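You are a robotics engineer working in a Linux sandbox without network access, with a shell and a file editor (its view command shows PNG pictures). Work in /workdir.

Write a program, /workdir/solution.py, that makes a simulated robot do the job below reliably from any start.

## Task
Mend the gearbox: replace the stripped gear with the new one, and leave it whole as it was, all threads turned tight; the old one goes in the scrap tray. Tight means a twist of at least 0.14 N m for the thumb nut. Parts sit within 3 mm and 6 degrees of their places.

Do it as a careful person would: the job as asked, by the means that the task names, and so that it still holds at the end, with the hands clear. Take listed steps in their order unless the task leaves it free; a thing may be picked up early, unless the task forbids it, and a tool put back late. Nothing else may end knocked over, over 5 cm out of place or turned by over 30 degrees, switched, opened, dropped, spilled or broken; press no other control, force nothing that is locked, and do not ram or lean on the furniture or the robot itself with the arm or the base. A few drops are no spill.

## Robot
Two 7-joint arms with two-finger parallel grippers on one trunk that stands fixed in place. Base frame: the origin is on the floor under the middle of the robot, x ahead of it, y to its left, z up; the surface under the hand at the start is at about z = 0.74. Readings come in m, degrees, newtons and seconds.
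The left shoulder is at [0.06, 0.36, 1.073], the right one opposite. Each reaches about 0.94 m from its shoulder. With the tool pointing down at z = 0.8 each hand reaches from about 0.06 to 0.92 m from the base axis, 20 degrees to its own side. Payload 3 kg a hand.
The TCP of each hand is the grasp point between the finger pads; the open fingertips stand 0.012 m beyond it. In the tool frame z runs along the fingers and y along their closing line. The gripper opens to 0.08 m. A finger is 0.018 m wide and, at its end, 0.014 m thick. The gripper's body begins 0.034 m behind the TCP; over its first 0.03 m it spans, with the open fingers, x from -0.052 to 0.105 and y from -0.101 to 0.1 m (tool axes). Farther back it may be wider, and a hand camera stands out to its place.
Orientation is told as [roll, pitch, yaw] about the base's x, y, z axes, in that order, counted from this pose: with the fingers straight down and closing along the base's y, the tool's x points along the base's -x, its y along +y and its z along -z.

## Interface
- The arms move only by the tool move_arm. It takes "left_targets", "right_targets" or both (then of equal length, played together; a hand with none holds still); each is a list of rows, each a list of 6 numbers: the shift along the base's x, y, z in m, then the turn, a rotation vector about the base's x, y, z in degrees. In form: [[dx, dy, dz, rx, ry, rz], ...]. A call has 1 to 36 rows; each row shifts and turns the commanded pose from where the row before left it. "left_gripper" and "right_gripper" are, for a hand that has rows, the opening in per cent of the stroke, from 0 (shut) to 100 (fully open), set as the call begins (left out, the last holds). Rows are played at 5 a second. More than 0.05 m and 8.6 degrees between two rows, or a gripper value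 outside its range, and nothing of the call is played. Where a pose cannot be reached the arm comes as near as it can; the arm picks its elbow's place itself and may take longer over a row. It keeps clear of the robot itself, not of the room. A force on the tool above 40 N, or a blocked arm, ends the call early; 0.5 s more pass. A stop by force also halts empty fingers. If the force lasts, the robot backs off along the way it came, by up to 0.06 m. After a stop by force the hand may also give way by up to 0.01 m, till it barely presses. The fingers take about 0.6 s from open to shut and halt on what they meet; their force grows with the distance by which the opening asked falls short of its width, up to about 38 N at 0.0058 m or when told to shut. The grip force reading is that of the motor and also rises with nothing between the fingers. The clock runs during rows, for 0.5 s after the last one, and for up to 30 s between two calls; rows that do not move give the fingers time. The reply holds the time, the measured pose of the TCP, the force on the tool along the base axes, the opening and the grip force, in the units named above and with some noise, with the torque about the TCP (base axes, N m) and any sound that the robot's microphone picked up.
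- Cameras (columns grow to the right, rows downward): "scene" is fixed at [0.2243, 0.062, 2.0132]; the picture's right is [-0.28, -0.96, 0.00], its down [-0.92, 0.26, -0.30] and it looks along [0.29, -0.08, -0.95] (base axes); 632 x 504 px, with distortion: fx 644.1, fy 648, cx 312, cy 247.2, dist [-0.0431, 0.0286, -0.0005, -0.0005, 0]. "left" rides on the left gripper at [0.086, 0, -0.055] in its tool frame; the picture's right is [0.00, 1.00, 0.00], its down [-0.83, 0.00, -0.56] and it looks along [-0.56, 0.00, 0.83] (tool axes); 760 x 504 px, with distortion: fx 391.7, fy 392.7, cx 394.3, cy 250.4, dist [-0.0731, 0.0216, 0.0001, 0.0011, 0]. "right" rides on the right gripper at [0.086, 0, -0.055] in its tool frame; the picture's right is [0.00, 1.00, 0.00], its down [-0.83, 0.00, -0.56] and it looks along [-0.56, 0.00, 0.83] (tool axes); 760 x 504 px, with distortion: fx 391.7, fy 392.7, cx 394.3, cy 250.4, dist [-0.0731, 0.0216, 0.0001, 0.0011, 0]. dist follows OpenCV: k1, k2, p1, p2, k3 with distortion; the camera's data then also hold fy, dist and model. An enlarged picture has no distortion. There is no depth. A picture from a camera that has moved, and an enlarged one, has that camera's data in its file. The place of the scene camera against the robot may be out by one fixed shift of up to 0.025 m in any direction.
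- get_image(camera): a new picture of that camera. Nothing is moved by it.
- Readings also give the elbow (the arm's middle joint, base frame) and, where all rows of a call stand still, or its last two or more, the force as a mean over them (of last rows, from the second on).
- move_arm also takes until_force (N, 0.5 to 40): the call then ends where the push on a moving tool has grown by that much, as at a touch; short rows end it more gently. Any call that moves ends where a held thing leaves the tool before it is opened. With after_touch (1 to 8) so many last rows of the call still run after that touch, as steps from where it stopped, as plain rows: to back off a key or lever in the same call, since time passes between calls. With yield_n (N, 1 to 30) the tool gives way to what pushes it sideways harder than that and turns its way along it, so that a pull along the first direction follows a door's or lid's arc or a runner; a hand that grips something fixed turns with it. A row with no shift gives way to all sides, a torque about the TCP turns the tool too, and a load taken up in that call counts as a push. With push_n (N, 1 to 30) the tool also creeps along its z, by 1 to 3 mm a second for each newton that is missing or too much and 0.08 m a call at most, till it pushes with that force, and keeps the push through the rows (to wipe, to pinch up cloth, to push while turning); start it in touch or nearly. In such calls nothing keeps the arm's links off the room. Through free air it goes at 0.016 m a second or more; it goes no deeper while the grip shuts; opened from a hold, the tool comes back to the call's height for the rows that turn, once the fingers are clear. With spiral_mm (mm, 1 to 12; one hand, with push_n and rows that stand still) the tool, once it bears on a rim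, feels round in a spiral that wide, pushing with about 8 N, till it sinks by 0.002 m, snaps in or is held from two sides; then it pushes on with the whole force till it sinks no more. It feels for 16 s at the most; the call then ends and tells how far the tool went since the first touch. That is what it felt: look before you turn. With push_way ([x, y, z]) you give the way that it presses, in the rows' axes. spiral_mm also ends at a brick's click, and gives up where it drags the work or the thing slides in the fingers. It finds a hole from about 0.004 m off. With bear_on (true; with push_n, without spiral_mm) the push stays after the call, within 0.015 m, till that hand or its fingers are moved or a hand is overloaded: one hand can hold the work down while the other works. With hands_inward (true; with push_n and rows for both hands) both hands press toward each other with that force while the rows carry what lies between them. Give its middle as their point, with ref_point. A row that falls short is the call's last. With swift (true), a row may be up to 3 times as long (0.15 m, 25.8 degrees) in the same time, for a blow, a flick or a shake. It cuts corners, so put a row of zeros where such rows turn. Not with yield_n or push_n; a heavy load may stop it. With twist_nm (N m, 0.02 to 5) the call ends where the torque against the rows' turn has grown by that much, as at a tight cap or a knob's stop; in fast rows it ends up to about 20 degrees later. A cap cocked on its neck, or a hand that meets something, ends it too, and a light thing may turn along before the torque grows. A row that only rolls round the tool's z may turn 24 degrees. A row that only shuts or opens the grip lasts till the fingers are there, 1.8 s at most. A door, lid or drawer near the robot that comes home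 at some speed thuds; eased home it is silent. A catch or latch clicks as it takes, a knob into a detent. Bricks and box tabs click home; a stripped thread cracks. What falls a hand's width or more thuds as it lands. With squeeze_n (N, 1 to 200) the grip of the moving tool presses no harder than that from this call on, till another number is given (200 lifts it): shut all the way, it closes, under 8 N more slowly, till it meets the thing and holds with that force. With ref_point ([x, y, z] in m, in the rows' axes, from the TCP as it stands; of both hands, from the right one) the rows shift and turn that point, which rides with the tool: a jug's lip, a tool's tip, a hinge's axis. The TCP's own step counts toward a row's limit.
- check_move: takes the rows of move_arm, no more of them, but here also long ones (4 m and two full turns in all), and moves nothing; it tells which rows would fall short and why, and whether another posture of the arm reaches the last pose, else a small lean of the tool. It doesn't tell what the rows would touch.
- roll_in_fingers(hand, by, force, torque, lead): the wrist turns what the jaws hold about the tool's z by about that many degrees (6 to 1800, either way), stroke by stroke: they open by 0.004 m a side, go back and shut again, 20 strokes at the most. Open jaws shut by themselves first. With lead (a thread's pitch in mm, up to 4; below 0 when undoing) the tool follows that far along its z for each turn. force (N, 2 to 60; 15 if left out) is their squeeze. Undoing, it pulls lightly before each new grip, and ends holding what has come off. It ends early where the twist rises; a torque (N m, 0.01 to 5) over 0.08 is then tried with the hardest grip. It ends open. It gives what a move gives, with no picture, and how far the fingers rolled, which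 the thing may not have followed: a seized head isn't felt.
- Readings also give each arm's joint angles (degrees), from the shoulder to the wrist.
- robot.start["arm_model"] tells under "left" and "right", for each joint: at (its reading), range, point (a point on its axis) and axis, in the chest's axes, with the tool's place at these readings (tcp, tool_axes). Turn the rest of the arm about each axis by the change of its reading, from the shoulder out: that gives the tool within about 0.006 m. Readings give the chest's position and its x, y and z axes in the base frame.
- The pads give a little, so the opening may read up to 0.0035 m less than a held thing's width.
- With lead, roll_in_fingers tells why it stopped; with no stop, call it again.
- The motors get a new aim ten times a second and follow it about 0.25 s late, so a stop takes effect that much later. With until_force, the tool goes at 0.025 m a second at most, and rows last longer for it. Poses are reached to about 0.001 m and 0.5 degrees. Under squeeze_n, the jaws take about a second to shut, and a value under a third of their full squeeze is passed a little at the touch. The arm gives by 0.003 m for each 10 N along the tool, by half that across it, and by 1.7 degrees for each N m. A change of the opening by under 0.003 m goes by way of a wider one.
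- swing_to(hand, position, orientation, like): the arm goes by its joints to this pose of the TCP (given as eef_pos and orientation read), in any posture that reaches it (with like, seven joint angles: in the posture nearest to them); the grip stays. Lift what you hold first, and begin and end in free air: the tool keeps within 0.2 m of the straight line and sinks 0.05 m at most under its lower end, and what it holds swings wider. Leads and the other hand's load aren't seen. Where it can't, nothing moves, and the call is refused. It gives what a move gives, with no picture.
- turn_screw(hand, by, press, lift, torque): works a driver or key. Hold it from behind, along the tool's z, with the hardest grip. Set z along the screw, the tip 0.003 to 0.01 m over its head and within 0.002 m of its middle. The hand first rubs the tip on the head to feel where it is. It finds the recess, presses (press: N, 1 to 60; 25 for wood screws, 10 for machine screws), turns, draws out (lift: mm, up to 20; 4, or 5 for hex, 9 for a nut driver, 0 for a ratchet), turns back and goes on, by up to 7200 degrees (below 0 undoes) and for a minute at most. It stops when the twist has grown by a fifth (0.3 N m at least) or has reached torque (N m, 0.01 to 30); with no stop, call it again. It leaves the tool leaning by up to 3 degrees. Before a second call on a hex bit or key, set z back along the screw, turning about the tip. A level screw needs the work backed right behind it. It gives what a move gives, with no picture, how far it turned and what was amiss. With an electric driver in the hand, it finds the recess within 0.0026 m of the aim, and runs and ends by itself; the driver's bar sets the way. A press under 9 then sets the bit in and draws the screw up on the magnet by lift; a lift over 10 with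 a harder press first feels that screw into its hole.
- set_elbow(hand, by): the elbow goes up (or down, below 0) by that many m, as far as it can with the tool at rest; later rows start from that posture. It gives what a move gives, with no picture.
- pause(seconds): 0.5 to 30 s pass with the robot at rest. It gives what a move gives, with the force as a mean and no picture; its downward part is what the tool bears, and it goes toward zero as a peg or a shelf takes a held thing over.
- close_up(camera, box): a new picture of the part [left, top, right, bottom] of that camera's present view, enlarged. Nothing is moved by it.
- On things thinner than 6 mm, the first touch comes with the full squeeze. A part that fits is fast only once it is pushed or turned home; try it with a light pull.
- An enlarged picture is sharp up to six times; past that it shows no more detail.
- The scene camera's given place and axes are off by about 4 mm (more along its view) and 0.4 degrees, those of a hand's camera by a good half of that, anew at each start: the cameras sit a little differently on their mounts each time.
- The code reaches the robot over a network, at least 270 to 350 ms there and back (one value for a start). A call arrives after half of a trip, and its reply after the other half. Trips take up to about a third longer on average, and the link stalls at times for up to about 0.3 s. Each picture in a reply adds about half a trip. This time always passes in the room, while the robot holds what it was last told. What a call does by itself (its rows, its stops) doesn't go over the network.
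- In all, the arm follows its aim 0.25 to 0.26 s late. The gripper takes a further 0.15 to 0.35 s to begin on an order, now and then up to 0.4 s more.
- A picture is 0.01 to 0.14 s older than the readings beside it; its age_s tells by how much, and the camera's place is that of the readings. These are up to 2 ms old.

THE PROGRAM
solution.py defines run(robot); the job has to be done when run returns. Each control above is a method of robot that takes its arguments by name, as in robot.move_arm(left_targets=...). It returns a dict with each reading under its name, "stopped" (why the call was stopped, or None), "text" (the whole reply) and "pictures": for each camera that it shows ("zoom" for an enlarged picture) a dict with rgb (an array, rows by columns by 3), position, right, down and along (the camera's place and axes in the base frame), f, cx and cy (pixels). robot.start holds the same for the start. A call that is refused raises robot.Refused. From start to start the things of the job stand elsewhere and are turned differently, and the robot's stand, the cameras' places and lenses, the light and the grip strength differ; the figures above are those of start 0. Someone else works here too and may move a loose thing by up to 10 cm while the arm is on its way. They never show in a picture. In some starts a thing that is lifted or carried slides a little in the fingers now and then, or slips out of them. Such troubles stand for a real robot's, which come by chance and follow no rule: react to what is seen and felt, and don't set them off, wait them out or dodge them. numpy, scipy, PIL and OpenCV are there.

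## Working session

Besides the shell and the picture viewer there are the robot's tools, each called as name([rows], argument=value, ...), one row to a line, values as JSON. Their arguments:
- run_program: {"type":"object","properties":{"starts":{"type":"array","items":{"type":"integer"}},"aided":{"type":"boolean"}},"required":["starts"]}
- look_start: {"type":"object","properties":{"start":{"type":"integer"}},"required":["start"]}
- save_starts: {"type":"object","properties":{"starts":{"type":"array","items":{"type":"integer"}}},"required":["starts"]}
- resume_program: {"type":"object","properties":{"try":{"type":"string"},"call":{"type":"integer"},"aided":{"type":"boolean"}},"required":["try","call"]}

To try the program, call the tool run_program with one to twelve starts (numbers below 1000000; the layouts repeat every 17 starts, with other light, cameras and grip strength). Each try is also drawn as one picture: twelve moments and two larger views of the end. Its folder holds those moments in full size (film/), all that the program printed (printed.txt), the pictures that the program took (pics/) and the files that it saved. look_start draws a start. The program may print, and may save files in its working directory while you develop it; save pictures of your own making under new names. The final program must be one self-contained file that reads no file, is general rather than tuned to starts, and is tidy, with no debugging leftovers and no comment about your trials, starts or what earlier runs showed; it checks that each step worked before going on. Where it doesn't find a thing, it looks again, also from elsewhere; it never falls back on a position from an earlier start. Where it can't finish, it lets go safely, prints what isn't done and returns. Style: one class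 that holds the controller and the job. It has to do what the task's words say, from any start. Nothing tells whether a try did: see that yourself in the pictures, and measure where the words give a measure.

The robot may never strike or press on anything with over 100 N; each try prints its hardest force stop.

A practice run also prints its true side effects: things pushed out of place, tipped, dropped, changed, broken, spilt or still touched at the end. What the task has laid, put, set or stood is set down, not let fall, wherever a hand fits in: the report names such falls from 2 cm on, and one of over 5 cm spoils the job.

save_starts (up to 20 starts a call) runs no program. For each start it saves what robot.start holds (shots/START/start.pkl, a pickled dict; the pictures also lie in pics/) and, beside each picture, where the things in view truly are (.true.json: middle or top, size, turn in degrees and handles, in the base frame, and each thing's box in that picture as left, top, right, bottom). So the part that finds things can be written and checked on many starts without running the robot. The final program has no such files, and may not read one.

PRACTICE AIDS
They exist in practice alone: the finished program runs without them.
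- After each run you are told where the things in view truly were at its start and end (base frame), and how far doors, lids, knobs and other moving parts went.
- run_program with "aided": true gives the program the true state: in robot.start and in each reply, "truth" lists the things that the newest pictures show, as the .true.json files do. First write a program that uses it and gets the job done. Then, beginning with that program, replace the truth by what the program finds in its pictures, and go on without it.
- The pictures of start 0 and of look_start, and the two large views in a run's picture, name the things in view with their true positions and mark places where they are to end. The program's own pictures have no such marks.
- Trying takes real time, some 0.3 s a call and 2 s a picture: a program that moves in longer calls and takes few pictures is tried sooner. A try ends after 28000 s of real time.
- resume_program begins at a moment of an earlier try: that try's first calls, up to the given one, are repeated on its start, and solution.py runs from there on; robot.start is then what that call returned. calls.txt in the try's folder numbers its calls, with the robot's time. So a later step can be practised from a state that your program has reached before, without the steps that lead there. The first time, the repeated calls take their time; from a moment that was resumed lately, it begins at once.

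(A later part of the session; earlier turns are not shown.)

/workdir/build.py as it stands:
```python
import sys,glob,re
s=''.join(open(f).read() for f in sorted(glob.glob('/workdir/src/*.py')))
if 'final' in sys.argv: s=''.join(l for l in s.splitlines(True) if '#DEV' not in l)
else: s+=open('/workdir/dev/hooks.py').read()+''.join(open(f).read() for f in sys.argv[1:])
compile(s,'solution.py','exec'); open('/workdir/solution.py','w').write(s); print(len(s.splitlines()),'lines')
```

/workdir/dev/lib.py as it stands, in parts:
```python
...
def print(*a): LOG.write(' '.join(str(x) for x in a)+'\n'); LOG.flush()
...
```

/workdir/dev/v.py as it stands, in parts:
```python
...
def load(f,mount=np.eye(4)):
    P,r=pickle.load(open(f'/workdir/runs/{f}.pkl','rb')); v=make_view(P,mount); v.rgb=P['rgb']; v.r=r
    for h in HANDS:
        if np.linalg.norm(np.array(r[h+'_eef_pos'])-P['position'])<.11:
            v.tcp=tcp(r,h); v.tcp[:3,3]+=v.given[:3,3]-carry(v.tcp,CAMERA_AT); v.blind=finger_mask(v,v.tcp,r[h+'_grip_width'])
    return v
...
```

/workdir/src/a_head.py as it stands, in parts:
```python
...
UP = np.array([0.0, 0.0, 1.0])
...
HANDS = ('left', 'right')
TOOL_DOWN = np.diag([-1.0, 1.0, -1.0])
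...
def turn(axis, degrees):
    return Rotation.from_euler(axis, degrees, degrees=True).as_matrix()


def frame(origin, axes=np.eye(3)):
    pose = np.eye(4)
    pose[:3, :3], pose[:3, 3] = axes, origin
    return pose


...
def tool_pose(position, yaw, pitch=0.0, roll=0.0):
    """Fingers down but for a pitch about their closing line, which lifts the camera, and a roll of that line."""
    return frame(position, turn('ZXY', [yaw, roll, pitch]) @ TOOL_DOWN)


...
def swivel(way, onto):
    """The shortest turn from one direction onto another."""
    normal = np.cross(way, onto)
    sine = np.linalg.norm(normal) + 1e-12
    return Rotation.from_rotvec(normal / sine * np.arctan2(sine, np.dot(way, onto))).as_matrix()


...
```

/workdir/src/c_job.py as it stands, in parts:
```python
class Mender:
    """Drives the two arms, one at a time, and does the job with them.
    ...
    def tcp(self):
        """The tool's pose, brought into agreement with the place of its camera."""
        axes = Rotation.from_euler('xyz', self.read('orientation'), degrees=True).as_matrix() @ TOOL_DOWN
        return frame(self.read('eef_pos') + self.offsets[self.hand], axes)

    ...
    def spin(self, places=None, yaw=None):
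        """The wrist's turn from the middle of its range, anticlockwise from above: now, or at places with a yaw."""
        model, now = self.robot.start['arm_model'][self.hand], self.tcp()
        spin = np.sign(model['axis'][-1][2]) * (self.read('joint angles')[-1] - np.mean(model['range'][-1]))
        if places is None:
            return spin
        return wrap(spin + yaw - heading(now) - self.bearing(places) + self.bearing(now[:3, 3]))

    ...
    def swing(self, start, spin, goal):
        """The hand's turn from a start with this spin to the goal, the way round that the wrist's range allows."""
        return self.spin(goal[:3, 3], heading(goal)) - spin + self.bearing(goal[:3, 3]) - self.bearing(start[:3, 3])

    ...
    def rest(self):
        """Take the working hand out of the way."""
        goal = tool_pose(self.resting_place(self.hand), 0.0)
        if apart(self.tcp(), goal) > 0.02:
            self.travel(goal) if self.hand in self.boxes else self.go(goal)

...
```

```bash
cd /workdir/runs; grep -n -m1 -B40 -A2 'other arm' 024_start16/log.txt | grep -v 'steady\|look \[\|seconds=' | cut -c1-175 | tail -32
```

```text
1309-plan horn [170   0 -14   0   0] lift 4.76 width 32.84 down [-0.29  0.   -0.96] left 118.20
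1310-  886 2106.2 r28 gripper=58.5 squeeze=200 [ 34.  -75.  140.8] y-9.9 j68 F[ 0 -1  0] T0.01 w46.4 g0 
1311-  887 2111.8 r24 until=4 [ 33.8 -75.5  32.4] y-9.6 j74 F[0 0 0] T0.01 w46.4 g0 
1312-  888 2112.9 r1  [ 31.7 -73.2  33.5] y-10.1 j75 F[0 0 0] T0.0 w46.4 g0 
1313-  889 2115.2 r7 until=3 [ 33.  -73.3  13.5] y-10.1 j76 F[0 0 0] T0.0 w46.4 g0 
1314-  890 2117.1 r1 gripper=0 squeeze=30 [ 32.8 -73.2  13.8] y-10.1 j76 F[0 0 0] T-0.01 w32.5 g32 
1315-  891 2125.0 r35 until=15 [ 32.8 -72.7 171.8] y-10.2 j66 F[ 0  0 -1] T-0.01 w32.5 g32 
1316-  892 2132.9 r35  [ 74.6 -98.6 210.5] y-90.4 j-206 F[ 1  1 -1] T-0.04 w32.5 g32 
1317-  893 2134.9 r9  [  44.1 -107.2  210.6] y-90.4 j-209 F[0 0 0] T0.0 w32.5 g33  right hand out of reach, approached as far as the arm can: row 6 (row 6: joint 2, 7 at its e
1318-  894 2136.0 r4  [  42.1 -108.9  210.7] y-90.8 j-209 F[0 1 0] T-0.01 w32.5 g32  right hand out of reach, approached as far as the arm can: row 1 (row 1: joint 2, 7 at its
1319-  895 2140.1 l12 gripper=59.1 squeeze=200 [-147.4 -151.1  204.2] y0.0 j8 F[ 0 -1  0] T0.0 w46.8 g0 
1320-  896 2144.2 l15  [   1.2 -119.4  204. ] y-0.1 j-57 F[0 1 0] T-0.03 w46.8 g0 
1321-  897 2147.1 l10 until=3 [  28.7 -112.7  201.7] y-0.1 j-57 F[0 0 1] T-0.02 w46.8 g0 
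1322-handover miss [ 0.12  1.77 -0.73]
1325-  900 2150.6 l1 gripper=0 squeeze=30 [  28.5 -112.6  204.4] y-0.1 j-57 F[-1 -2  8] T0.0 w33.5 g32 
1326-  901 2153.2 r1 gripper=58.1 squeeze=200 [  41.4 -108.2  206.8] y-90.9 j-209 F[0 0 0] T-0.02 w46.4 g0 
1327-  902 2155.3 r10  [  97.8 -102.   271.8] y-91.4 j-209 F[1 1 0] T0.0 w46.4 g0  right hand out of reach, approached as far as the arm can: row 6 (row 6: joint 2, 7 at its e
1328-TROUBLE the right hand did not arrive (out of reach)
1329-  903 2156.5 r1 gripper=70.5 squeeze=200 [  97.3 -101.7  271.9] y-91.8 j-209 F[0 1 0] T0.02 w56.3 g0 
1330-  904 2158.8 r6  [  97.3 -100.7  272.1] y-91.9 j-202 F[ 0  0 -1] T0.01 w56.3 g0 
1331-== horn lost -> seat
1332-  905 2160.6 r5 gripper=100 squeeze=200 [ 18.9 -78.6 172.8] y-110.8 j-185 F[-2 -6  2] T0.02 w79.7 g0 row 5 (left hand): F passed its limit at 49 N (the readings are from 
1333-TROUBLE the right hand did not arrive (stopped in row 5 (left hand): the force on the tool passed its limit at 49 N (the readings are from after the stop); the commanded 
1334-  906 2161.8 r1 gripper=100 squeeze=200 [ 26.6 -78.5 186. ] y-109.4 j-186 F[-1 -1  0] T0.03 w79.7 g0 
1335-== horn lost -> seat
1336-  907 2163.2 r2 gripper=100 squeeze=200 [ 16.3 -76.1 170.4] y-114.8 j-181 F[ 1 -1  1] T0.05 w79.7 g0 row 2 (right hand): F passed its limit at 40 N (the readings are from
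1337-TROUBLE the right hand did not arrive (stopped in row 2 (right hand): the force on the tool passed its limit at 40 N (the readings are from after the stop); the commanded
1338-  908 2164.3 r1 gripper=100 squeeze=200 [ 16.  -76.1 170.7] y-114.8 j-181 F[-1  0  0] T0.04 w79.7 g0 
1339-== horn lost -> seat
1340:  909 2165.6 r1 gripper=100 squeeze=200 [  4.8 -72.8 157.5] y-119.5 j-177 F[1 1 0] T-0.04 w79.7 g0 row 1 (left hand): F passed its limit at 46 N (the readings are from af
1341-TROUBLE the right hand did not arrive (stopped in row 1 (left hand): the force on the tool passed its limit at 46 N (the readings are from after the stop) (hand on the ot
1342-  910 2166.7 r1 gripper=100 squeeze=200 [  4.8 -72.8 157.8] y-120.1 j-176 F[-1  0 -1] T-0.01 w79.7 g0 
```

```bash
cd /workdir && cat > dev/x_check.py <<'E'

def run(robot):
    m = Mender(robot); m.boxes = dict.fromkeys(HANDS, frame([0.7, 0, 0.74], turn('z', -102.6)))
    for h in HANDS: m.hand = h; m.rest()
    print(robot.start['arm_model']['left']['range'], robot.start['arm_model']['right']['range'])
    first = True
    for h in HANDS:
        m.hand = h; side = m.side
        for x in (0.45, 0.63):
            for yaw in (90, -90, 0, 180, 45, 135):
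                out = []
                for t in (-55, -30, 0, 15, 25):
                    axis = turn('y', t) @ UP; meeting = np.array([x, 0, 0.95])
                    a = tool_pose(meeting - [0, 0.05 * side, 0], yaw); b = frame(meeting, turn('XZ', [90 * side, yaw]) @ TOOL_DOWN @ swivel(axis, UP))
                    now = m.tcp(); sw = m.swing(now, m.spin(), a)
                    rows = [[*(a - now)[:3, 3] / 2, 0, 0, sw / 2]] * 2 + [[*(b - a)[:3, 3], *Rotation.from_matrix(b[:3, :3] @ a[:3, :3].T).as_rotvec(degrees=True)]]
                    r = robot.check_move(**{h + '_targets': np.array(rows, float).tolist()})
                    if first: print({k: v for k, v in r.items() if k != 'pictures'}); first = False
                    out.append(re.sub(r'\s+', ' ', r['text'])[:60] if 'short' in r['text'] and 'would fall' in r['text'] else r['text'][:400])
                pickle.dump(out, open(f'c_{h}_{x}_{yaw}.pkl', 'wb'))
        
E
python build.py dev/x_check.py
```

```text
1968 lines
```

run_program(starts=[0], aided=true)

```text
start 0: the program ran to its end; ended at 42 s after 123 calls; force stops 0; side effects: none; picture: runs/025_start0/film.png
truly, at the start (base frame, m): new gear middle [0.725, -0.149, 0.749], turned 80.0 degrees; blue gear middle [0.675, -0.001, 0.792], turned -103.0 degrees; output gear middle [0.668, -0.033, 0.81], turned -103.0 degrees; red bridge middle [0.675, -0.001, 0.81], turned -103.0 degrees; thumb nut middle [0.695, 0.089, 0.822], turned -103.0 degrees; thumb nut middle [0.655, -0.091, 0.822], turned -103.0 degrees; round horn middle [0.668, -0.033, 0.826], turned -103.0 degrees; stripped gear middle [0.682, 0.031, 0.781], turned -103.0 degrees; scrap tray top [0.531, 0.032, 0.744], turned 157.0 degrees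; lithium cell middle [0.555, -0.375, 0.778], turned -103.0 degrees; lithium cell middle [0.516, -0.366, 0.778], turned -103.0 degrees; lithium cell middle [0.477, -0.357, 0.778], turned -103.0 degrees; lithium cell middle [0.544, -0.421, 0.778], turned -103.0 degrees; silver thumb nut middle [0.66, -0.387, 0.746], turned -103.0 degrees; lithium cell middle [0.438, -0.348, 0.778], turned -103.0 degrees; lithium cell middle [0.466, -0.404, 0.778], turned -103.0 degrees
truly, at the end (base frame, m): new gear middle [0.725, -0.149, 0.749], turned 80.0 degrees; blue gear middle [0.675, -0.001, 0.792], turned -103.0 degrees; output gear middle [0.668, -0.033, 0.81], turned -103.0 degrees; red bridge middle [0.675, -0.001, 0.81], turned -103.0 degrees; thumb nut middle [0.695, 0.089, 0.822], turned -103.0 degrees; thumb nut middle [0.655, -0.091, 0.822], turned -103.0 degrees; round horn middle [0.668, -0.033, 0.826], turned -103.0 degrees; stripped gear middle [0.682, 0.031, 0.781], turned -103.0 degrees; scrap tray top [0.531, 0.032, 0.744], turned 157.0 degrees; pack lid middle [0.397, -0.574, 0.749], turned -103.0 degrees; lithium cell middle [0.466, -0.404, 0.778], turned -103.0 degrees; lithium cell middle [0.427, -0.395, 0.778], turned -103.0 degrees; orange frame middle [0.485, -0.594, 0.749], turned -103.0 degrees; lithium cell middle [0.505, -0.413, 0.778], turned -103.0 degrees; lithium cell middle [0.544, -0.421, 0.778], turned -103.0 degrees; lithium cell middle [0.477, -0.357, 0.778], turned -103.0 degrees
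r posture of the arm reaches the last pose)', 'left hand would fall short': 'row 3 (row 3: joint 2, 7 at its end (1 is at the shoulder); short by 0.025 m and 76.0 degrees; another posture of the arm reaches the last pose)', 'truth': [{'name': 'new gear', 'centre': [0.725, -0.149, 0.749], 'size': [0.048, 0.048, 0.018], 'yaw': 80.0, 'tilt': 0, 'foot_top_z': [0.74, 0.758]}, {'name': 'blue gear', 'centre': [0.675, -0.001, 0.792], 'size': [0.048, 0.048, 0.021], 'yaw': -103.0, 'tilt': 0, 'foot_top_z': [0.782, 0.803]}, {'name': 'output gear', 'centre': [0.668, -0.033, 0.81], 'size': [0.048, 0.048, 0.036], 'yaw': -103.0, 'tilt': 0, 'foot_top_z': [0.792, 0.828]}, {'name': 'red bridge', 'centre': [0.675, -0.001, 0.81], 'size': [0.208, 0.03, 0.012], 'yaw': -103.0, 'tilt': 0, 'foot_top_z': [0.804, 0.816]}, {'name': 'thumb nut', 'centre': [0.695, 0.089, 0.822], 'size': [0.022, 0.021, 0.012], 'yaw': -103.0, 'tilt': 0, 'foot_top_z': [0.816, 0.828]}, {'name': 'thumb nut', 'centre': [0.655, -0.091, 0.822], 'size': [0.022, 0.021, 0.012], 'yaw': -103.0, 'tilt': 0, 'foot_top_z': [0.816, 0.828]}, {'name': 'round horn', 'centre': [0.668, -0.033, 0.826], 'size': [0.034, 0.034, 0.013], 'yaw': -103.0, 'tilt': 0, 'foot_top_z': [0.819, 0.832]}, {'name': 'stripped gear', 'centre': [0.682, 0.031, 0.781], 'size': [0.048, 0.048, 0.018], 'yaw': -103.0, 'tilt': 0, 'foot_top_z': [0.772, 0.79]}, {'name': 'scrap tray', 'top': [0.531, 0.032, 0.744], 'size': [0.1, 0.076], 'yaw': 157.0}, {'name': 'pack lid', 'centre': [0.397, -0.574, 0.749], 'size': [0.196, 0.044, 0.018], 'yaw': -103.0, 'tilt': 0, 'foot_top_z': [0.74, 0.758]}, {'name': 'lithium cell', 'centre': [0.466, -0.404, 0.778], 'size': [0.018, 0.018, 0.065], 'yaw': -103.0, 'tilt': 0, 'foot_top_z': [0.746, 0.811]}, {'name': 'lithium cell', 'centre': [0.427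, -0.395, 0.778], 'size': [0.018, 0.018, 0.065], 'yaw': -103.0, 'tilt': 0, 'foot_top_z': [0.746, 0.811]}, {'name': 'orange frame', 'centre': [0.485, -0.594, 0.749], 'size': [0.189, 0.058, 0.018], 'yaw': -103.0, 'tilt': 0, 'foot_top_z': [0.74, 0.758]}, {'name': 'lithium cell', 'centre': [0.544, -0.421, 0.778], 'size': [0.018, 0.018, 0.065], 'yaw': -103.0, 'tilt': 180, 'foot_top_z': [0.746, 0.811]}, {'name': 'lithium cell', 'centre': [0.477, -0.357, 0.778], 'size': [0.018, 0.018, 0.065], 'yaw': -103.0, 'tilt': 0, 'foot_top_z': [0.746, 0.811]}, {'name': 'lithium cell', 'centre': [0.438, -0.348, 0.778], 'size': [0.018, 0.018, 0.065], 'yaw': -103.0, 'tilt': 0, 'foot_top_z': [0.746, 0.811]}]}
```

```bash
cd /workdir/runs/025_start0; head -c 700 printed.txt; echo; python - <<'E'
import pickle,re
for h in ('left','right'):
  for yaw in (90,-90,0,180,45,135):
    row=[]
    for x in (0.45,0.63):
        for t in pickle.load(open(f'c_{h}_{x}_{yaw}.pkl','rb')):
            row.append('X' if 'short' in t else '.')
        row.append(' ')
    print(h,yaw,''.join(row))
print(pickle.load(open('c_right_0.45_90.pkl','rb'))[0][:200])
E
```

```text
[[-164.0, 164.0], [-99.0, 99.0], [-164.0, 164.0], [6.0, 174.0], [-164.0, 164.0], [-33.0, 179.0], [-209.0, 119.0]] [[-164.0, 164.0], [-99.0, 99.0], [-164.0, 164.0], [6.0, 174.0], [-164.0, 164.0], [-33.0, 179.0], [-209.0, 119.0]]
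{'stopped': None, 'text': 'left hand would fall short: row 3 (row 3: joint 2, 7 at its end (1 is at the shoulder); short by 0.025 m and 76.0 degrees; another posture of the arm reaches the last pose)', 'left hand would fall short': 'row 3 (row 3: joint 2, 7 at its end (1 is at the shoulder); short by 0.025 m and 76.0 degrees; another posture of the arm reaches the last pose)', 'truth': [{'name': 'new gear', 'centre': [0.725, -0.149, 0.749], 'size': [0.048, 0.048, 0.01
left 90 XXX.. ..... 
left -90 ..... ..... 
left 0 ..... ..... 
left 180 XX... X.... 
left 45 ..... ..... 
left 135 XXX.. XXXX. 
right 90 ..... ..... 
right -90 ..... ..... 
right 0 ..... ..... 
right 180 XX... X.... 
right 45 ..... ..... 
right 135 ..... ..... 
every row is in reach
```

```bash
cd /workdir/runs; for s in 13 14 9; do echo "#### $s"; grep 'DROP\|FOUND\|TROUBLE\|handover\|^drag' 024_start$s/log.txt | grep -v 'let fall' | sed 's/\.[0-9][0-9]*\([] ]\)/\1/2g; s/  */ /g; s/FOUND [0-9]* [a-z]* *[a-z]* merit//; s/ | true.*\] / T/' | tr '\n' ';' ; echo; done; tail -12 024_start13/log.txt | cut -c1-150; grep -B6 'did not come to stand' 024_start13/log.txt | cut -c1-150
```

```text
#### 13
DROP right nut [139.43 -43 65]; 0.69 at [143 -44 5 ] tilt 0 T0;TROUBLE the bridge did not come to stand on the table;DROP output gear [ 35.7 39 124]; 0.55 at [ 45 174 18] tilt 0 T0; 0.55 at [ 45 176 17] tilt 1 T0;DROP blue gear [ 0.57 19 108]; 0.76 at [ 13 124 10] tilt 176 T180; 0.79 at [ 13 123 10] tilt 178 T180;
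#### 14
DROP horn [ 76.06 -65 94]; 0.86 at [ 93 -73 5] tilt 2 T0;DROP bridge [-11.4 0 115]; 1.01 at [-22. 84 9] tilt 2 T2; 1.08 at [-21 84 9] tilt 2 T2;drag bridge [-160.96 -36 0. ]; 0.51 at [-37 77 6] tilt 0 T2; 1.03 at [-37 77 9] tilt 2 T2;drag bridge [-160.96 -36 0. ]; 0.55 at [-63 71 5] tilt 0 T2; 1.05 at [-63 70 9] tilt 2 T2;drag bridge [-146.33 -32 0. ]; 0.68 at [-120 65 6] tilt 0 T2; 1.04 at [-120 65 9 ] tilt 2 T2; 1.10 at [-298 15 5] tilt 0 T0;DROP sleeve [-34.53 -31 100]; 0.62 at [-80 -62 5 ] tilt 0 T0;DROP stripped gear [-36.41 -51 106]; 0.59 at [-31 -55 20] tilt 30 T32; 0.65 at [-31 -55 20] tilt 30 T32; 0.80 at [ -1 -113 12] tilt 2 T0; 0.83 at [ 252 -121 9] tilt 0 T0;DROP blue gear [-14.37 -15 109]; 0.65 at [ 37 -105 26] tilt 35 T38; 0.67 at [ 38 -104 28] tilt 37 T38; 0.83 at [-138 -142 9] tilt 2 T0; 1.11 at [ 230 -101 5] tilt 0 T0;TROUBLE the bridge slipped out of the fingers; 0.05 at [ 499 -176 14] tilt 90 T0; 0.00 at [251. -46 0. ] tilt None T0; 0.68 at [ 228 -101 5] tilt 0 T0; 1.11 at [ 228 -101 5] tilt 0 T0;DROP right nut [ 90.62 -1 111]; 0.66 at [91 -0 86] tilt 0 T0;
#### 9
DROP right nut [ 92.03 -1 111]; 0.72 at [137 36 6] tilt 0 T0;DROP output gear [ 55.15 -40 124]; 0.68 at [ 112 -147 15] tilt 121 T125; 0.53 at [ 112 -147 14] tilt 121 T125;handover miss [-1.22 0 -0. ]; 0.71 at [ 258 -121 17] tilt 1 T0;DROP blue gear [ 4.09 -10 108]; 0.79 at [ 14 -77 18] tilt 20 T21; 0.85 at [249 0 9] tilt 2 T0;DROP blue gear [ 60.83 -59 65]; 0.75 at [ 70 -64 10] tilt 0 T0; 0.82 at [ 70 -64 10 ] tilt 0 T0;DROP output gear [ 70.14 -46 105]; 0.65 at [ 67 -33 45] tilt 2 T0; 0.61 at [ 66 -33 46] tilt 1 T0; 0.70 at [ 149 -119 17] tilt 1 T0;DROP bridge [ 5.89 -79 62]; 0.96 at [ 4 -73 12] tilt 34 T32; 0.98 at [ 4 -73 13] tilt 33 T32;drag bridge [-14.64 -3 0. ]; 1.05 at [ 3 -72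 5] tilt 0 T0;drag bridge [58.55 13 0. ]; 1.03 at [ 55 -58 5] tilt 0 T0;drag bridge [ 73.84 -13 0. ]; 1.10 at [121 -72 5] tilt 0 T0;DROP horn [ 34.63 -39 119]; 0.16 at [32 -3 86 ] tilt 134 T0; 0.91 at [ 42 -180. 6] tilt 2 T0; 0.90 at [ 41 -180 6] tilt 2 T0;
roomiest blue gear 10000.00 10071.80 lean 0.00 spin 83.58
plan blue gear [20  0  0  0  0] lift 0.00 width 46.23 down [-0.03  0.   -1.  ] left 133.49
roomiest blue gear 10000.00 10071.43 lean 0.00 spin 55.95
plan blue gear [200   0   0   0   0] lift 0.00 width 46.23 down [ 0.03 -0.   -1.  ] left 150.49
roomiest blue gear 10000.00 10000.07 lean 0.00 spin 3.56
roomiest blue gear 10000.00 10001.30 lean 0.00 spin 55.93
roomiest blue gear 10000.00 10000.07 lean 0.00 spin 3.56
roomiest blue gear 10000.00 10001.30 lean 0.00 spin 55.93
roomiest blue gear 10000.00 10000.07 lean 0.00 spin 3.56
roomiest blue gear 10000.00 10001.30 lean 0.00 spin 55.93
  257 622.1 r24  [ 594.7 -180.7  282.2] y-0.1 j-27 F[ 0 -1  0] T-0.03 w80.1 g0 
cpu 144.75
  176 377.1 l20 until=2.5 [  -0.9 -170.    32. ] y-102.7 j-56 F[ 0  0 -2] T0.04 w29.8 g27 row 11 (left hand): F changed by as much as was asked; the c
  177 378.4 l0 seconds=0.5 [  -0.8 -170.    32.1] y-102.7 j-56 F[ 0  0 -1] T-0.02 w29.8 g27 
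  178 look ['lay'] offset [-0.39 -0.85 -1.5 ]
    TRUE in hand bridge [-0.75  0.26  0.83] tilt 0 yaw 0
slide bridge 0.25
lay bridge 17.92
TROUBLE the bridge did not come to stand on the table
```

```bash
cd /workdir; wc -l src/*.py; cat src/a_head.py
```

```text
  209 src/a_head.py
  559 src/b_vision.py
 1069 src/c_job.py
 1837 total
"""Replace the stripped gear of the gearbox and build the gearbox up again.

The gearbox frame has u along the bridge (toward the horn), v across it (away
from the robot) and z up from the table top.  A part's frame has its origin in
the middle of its underside.  Poses are 4 x 4 matrices; lengths are in metres.
"""
from itertools import product
from types import SimpleNamespace as Record

import cv2
import numpy as np
from scipy.ndimage import gaussian_filter1d, maximum_filter1d
from scipy.optimize import least_squares
from scipy.spatial.transform import Rotation

MM = 0.001
UP = np.array([0.0, 0.0, 1.0])

# The robot.
HANDS = ('left', 'right')
TOOL_DOWN = np.diag([-1.0, 1.0, -1.0])
CAMERA_AT = np.array([0.086, 0.0, -0.055])
FINGERTIP = 12 * MM
STROKE = 80 * MM
ARM_LENGTH, WRIST_ABOVE, WRIST_BEHIND = 0.718, 0.207, 0.088
SPIN_LIMIT = 144.0
PITCHES, ROLLS = (-28, -14, 0, 15, 30, 45), (-28, -14, 0, 14, 28)
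PLAY, TOPPLE = 14 * MM, 40.0

# The bench and the gearbox.
TABLE_ABOUT = 0.74
TRAVEL_HEIGHT, CARRY_HEIGHT = 0.14, 0.04
POST, SHAFT = 91.9 * MM, 32.9 * MM
TRAY_SIZE, TRAY_RIM, TRAY_FLOOR = (0.108, 0.084), 22 * MM, 4 * MM
HORN_DOTS, HORN_DOT_RING = 12, 12.7 * MM
THREAD_PITCH, THREAD_LENGTH = 0.8 * MM, 5 * MM
TIGHT_ENOUGH, TIGHT_AIM = 0.18, 0.22
FOUND, FOUND_FALLEN, FOUND_SLEEVE, MOST_STEPS = 0.4, 0.36, 0.23, 16
CRAMPED, BARRED = 300.0, 1e4
FINE_CELL = 2 * MM
MAP_CELL, MAP_CORNER, MAP_SIZE = 5 * MM, np.array([-0.55, -0.40]), (141, 221)


def shape(colour, drums=(), bores=(), block=None, grip=(0, 0), press=(0, 0), reversible=False):
    """A thing's form from sizes in mm.

    Drums are (radius, foot, top, kind of edge), bores are (u, radius, z), and a block is (half length, half width,
    height).  A part is gripped at grip (height of the TCP, width) and pressed home at press (height, opening).
    The slack is how far it can slide and still be held, and the middle is that of its widest piece.
    """
    drums = [(r * MM, z0 * MM, z1 * MM, kind) for r, z0, z1, kind in drums]
    block = None if block is None else np.array(block) * MM
    radius, foot, top = max(drums)[:3] if drums else (block[1], 0.0, block[2])
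    height = drums[-1][2] if drums else top
    return Record(colour=colour, drums=drums, bores=np.array(bores).reshape(-1, 3) * MM, block=block,
                  grip=grip[0] * MM, width=grip[1] * MM, press=np.array(press) * MM, radius=radius, height=height,
                  middle=UP * (foot + top) / 2, slack=height - grip[0] * MM + FINGERTIP, reversible=reversible,
                  edges=None)


DISC, PINION = (23.1, 0, 8, 'toothed'), (7.9, 8, 18, 'faint')
HORN = shape('yellow', [(16.4, 0, 13, 'sharp')], [(0, 5.2, 0)], grip=(14, 33.3), press=(13, 2))
NUT = shape('yellow', [(7, 0, 2.5, 'sharp'), (10.5, 2.5, 11.6, 'sharp')], [(0, 2.7, 0), (0, 2.7, 11.6)],
            grip=(15.5, 20.6), press=(11.6, 2))
BRIDGE = shape('red', block=(104, 15, 12), grip=(14, 29.8), press=(12, 8), reversible=True,
               bores=[(-91.9, 2.8, 12), (-32.9, 2.8, 12), (0, 2.8, 12), (32.9, 9.5, 12), (91.9, 2.8, 12)])
OUTPUT_GEAR = shape('black', [DISC, (8.5, 8, 26, 'sharp'), (5, 26, 36, 'sharp')], grip=(23, 16.7), press=(36, 2))
BLUE_GEAR = shape('blue', [DISC, PINION, (5.5, 18, 21, 'faint')], [(0, 2.8, 0), (0, 2.8, 21)],
                  grip=(22.2, 16.5), press=(19.5, 11))
SLEEVE = shape('grey', [(6, 0, 12.4, 'sharp')], [(0, 3.2, 0), (0, 3.2, 12.4)],
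               grip=(14, 11.6), press=(12.4, 9), reversible=True)
OLD_GEAR = shape('brown', [DISC, PINION], [(0, 2.8, 0), (0, 2.8, 18)], grip=(22.2, 16.5))
NEW_GEAR = shape('white', [DISC, PINION], [(0, 2.8, 0), (0, 2.8, 18)], grip=(22.2, 16.5), press=(18, 11))

# What stays on the gearbox, and the pieces of the tray: form, u and v (mm).
FIXTURES = [(shape(None, block=(105, 34, 29)), 0, 0), (shape(None, block=(129, 12, 5)), 0, 0),
            (shape('yellow', block=(11, 5, 23)), -78, -36), (shape('yellow', [(10, 29, 41, 'toothed')]), -65, 0),
            *[(shape(None, [(7, 29, 64, 'sharp'), (2.5, 64, 85, 'sharp')]), u, 0) for u in (-91.9, 91.9)],
            *[(shape('yellow', [(6, 29, top, 'sharp')]), u, 0) for u, top in ((-32.9, 32), (0, 42), (32.9, 52))],
            *[(shape(None, [(2.5, 29, 72, 'sharp')]), u, 0) for u in (-32.9, 0, 32.9)]]
TRAY_PIECES = [(shape('green', block=(54, 42, 4)), 0, 0),
               *[(shape('green', block=(54, 2.5, 22)), 0, v) for v in (-41, 41)],
               *[(shape('green', block=(2.5, 42, 22)), u, 0) for u in (-53, 53)]]

# Name, form, place along u, height of the seat and of the pin's tip (mm), in the order of taking apart.
PARTS = (('horn', HORN, SHAFT, 79, 88),
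         ('right nut', NUT, POST, 76, 84.5),
         ('left nut', NUT, -POST, 76, 84.5),
         ('bridge', BRIDGE, 0.0, 64, 88),
         ('output gear', OUTPUT_GEAR, SHAFT, 52, 72),
         ('blue gear', BLUE_GEAR, 0.0, 42, 72),
         ('sleeve', SLEEVE, -SHAFT, 50, 72),
         ('stripped gear', OLD_GEAR, -SHAFT, 32, 72),
         ('new gear', NEW_GEAR, -SHAFT, 32, 72))


# ---------------------------------------------------------------- geometry

def turn(axis, degrees):
    return Rotation.from_euler(axis, degrees, degrees=True).as_matrix()


def frame(origin, axes=np.eye(3)):
    pose = np.eye(4)
    pose[:3, :3], pose[:3, 3] = axes, origin
    return pose


def carry(pose, points):
    return np.asarray(points) @ pose[:3, :3].T + pose[:3, 3]


def shifted(pose, by):
    return frame(pose[:3, 3] + by, pose[:3, :3])


def raised(pose, z):
    """The pose, moved up or down to the level z."""
    return shifted(pose, UP * (z - pose[2, 3]))


def heading(pose):
    """Turn of a frame about the vertical, in degrees, read from its y axis."""
    return np.degrees(np.arctan2(-pose[0, 1], pose[1, 1]))


def tool_pose(position, yaw, pitch=0.0, roll=0.0):
    """Fingers down but for a pitch about their closing line, which lifts the camera, and a roll of that line."""
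    return frame(position, turn('ZXY', [yaw, roll, pitch]) @ TOOL_DOWN)


def tilt(pose):
    """The angle between a frame's z axis and the vertical, in degrees."""
    return np.degrees(np.arccos(np.clip(pose[2, 2], -1, 1)))


def swivel(way, onto):
    """The shortest turn from one direction onto another."""
    normal = np.cross(way, onto)
    sine = np.linalg.norm(normal) + 1e-12
    return Rotation.from_rotvec(normal / sine * np.arctan2(sine, np.dot(way, onto))).as_matrix()


def backed(pose, by):
    """The tool pose, drawn back along the fingers."""
    return pose @ frame([0, 0, -by])


def righting(form, down):
    """The pitch and roll of the hand that bring a part nearest upright, and the tilt that is left.

    down is the part's own downward direction in the tool frame.  Where the part would topple anyway, both are 0.
    """
    if form.reversible or form is OLD_GEAR:
        down = np.where(down[..., 2:] < -0.1, -down, down)
    needed = np.degrees([np.arctan2(-down[..., 0], down[..., 2]), np.arcsin(np.clip(-down[..., 1], -1, 1))])
    needed[0] *= np.abs(needed[1]) < 70
    pitch, roll = np.clip(needed[0], PITCHES[0], PITCHES[-1]), np.clip(needed[1], ROLLS[0], ROLLS[-1])
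    left = np.hypot(needed[0] - pitch, needed[1] - roll)
    return pitch * (left < TOPPLE), roll * (left < TOPPLE), left


def passable(form, down):
    """Whether a part is held upside down, and so that the other hand can get at its top."""
    return (-down[..., 2] > np.where(down[..., 0] > 0, 0.5, 0.9)) & (not form.reversible and form is not OLD_GEAR)


def along_bar(form):
    """How far from its middle, in mm, a part may be taken."""
    return (0,) if form.block is None else (0, -45, 45)


def about_middle(form, middle, axes):
    """The pose of a form with these axes and its middle here."""
    return frame(middle - axes @ form.middle, axes)


def wrap(angle, period=360.0):
    return (angle + period / 2) % period - period / 2


def apart(first, second):
    """Level distance between two poses."""
    return np.hypot(*(first - second)[:2, 3])


def ring(radius, z, angles):
    return np.stack([radius * np.cos(angles), radius * np.sin(angles), np.full(len(angles), z)], -1)


def lattice(xs, ys, step):
    """Level points that fill a rectangle."""
    lines = [np.linspace(*ends, int(round(abs(ends[1] - ends[0]) / step)) + 1) for ends in (xs, ys)]
    return np.stack(np.meshgrid(*lines, [0.0]), -1).reshape(-1, 3)


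def grid_of_shifts(reach, step):
    ends = np.array([-1, 1]) * round(reach / step) * step
    return lattice(ends, ends, step)


def hull(form, margin=0.0):
    """Points on the form's outer edges, set out by a margin."""
    if form.block is not None:
        length, width, height = form.block + [margin, margin, 0]
        return np.vstack([lattice([-length, length], [-width, width], 0.007) + UP * z for z in (0, height)])
    angles = np.linspace(0, 2 * np.pi, 24, endpoint=False)
    return np.vstack([ring((radius + margin) * share, z, angles)
                      for radius, *levels, _ in form.drums for z in levels for share in (1, 0.65, 0.3)])
```

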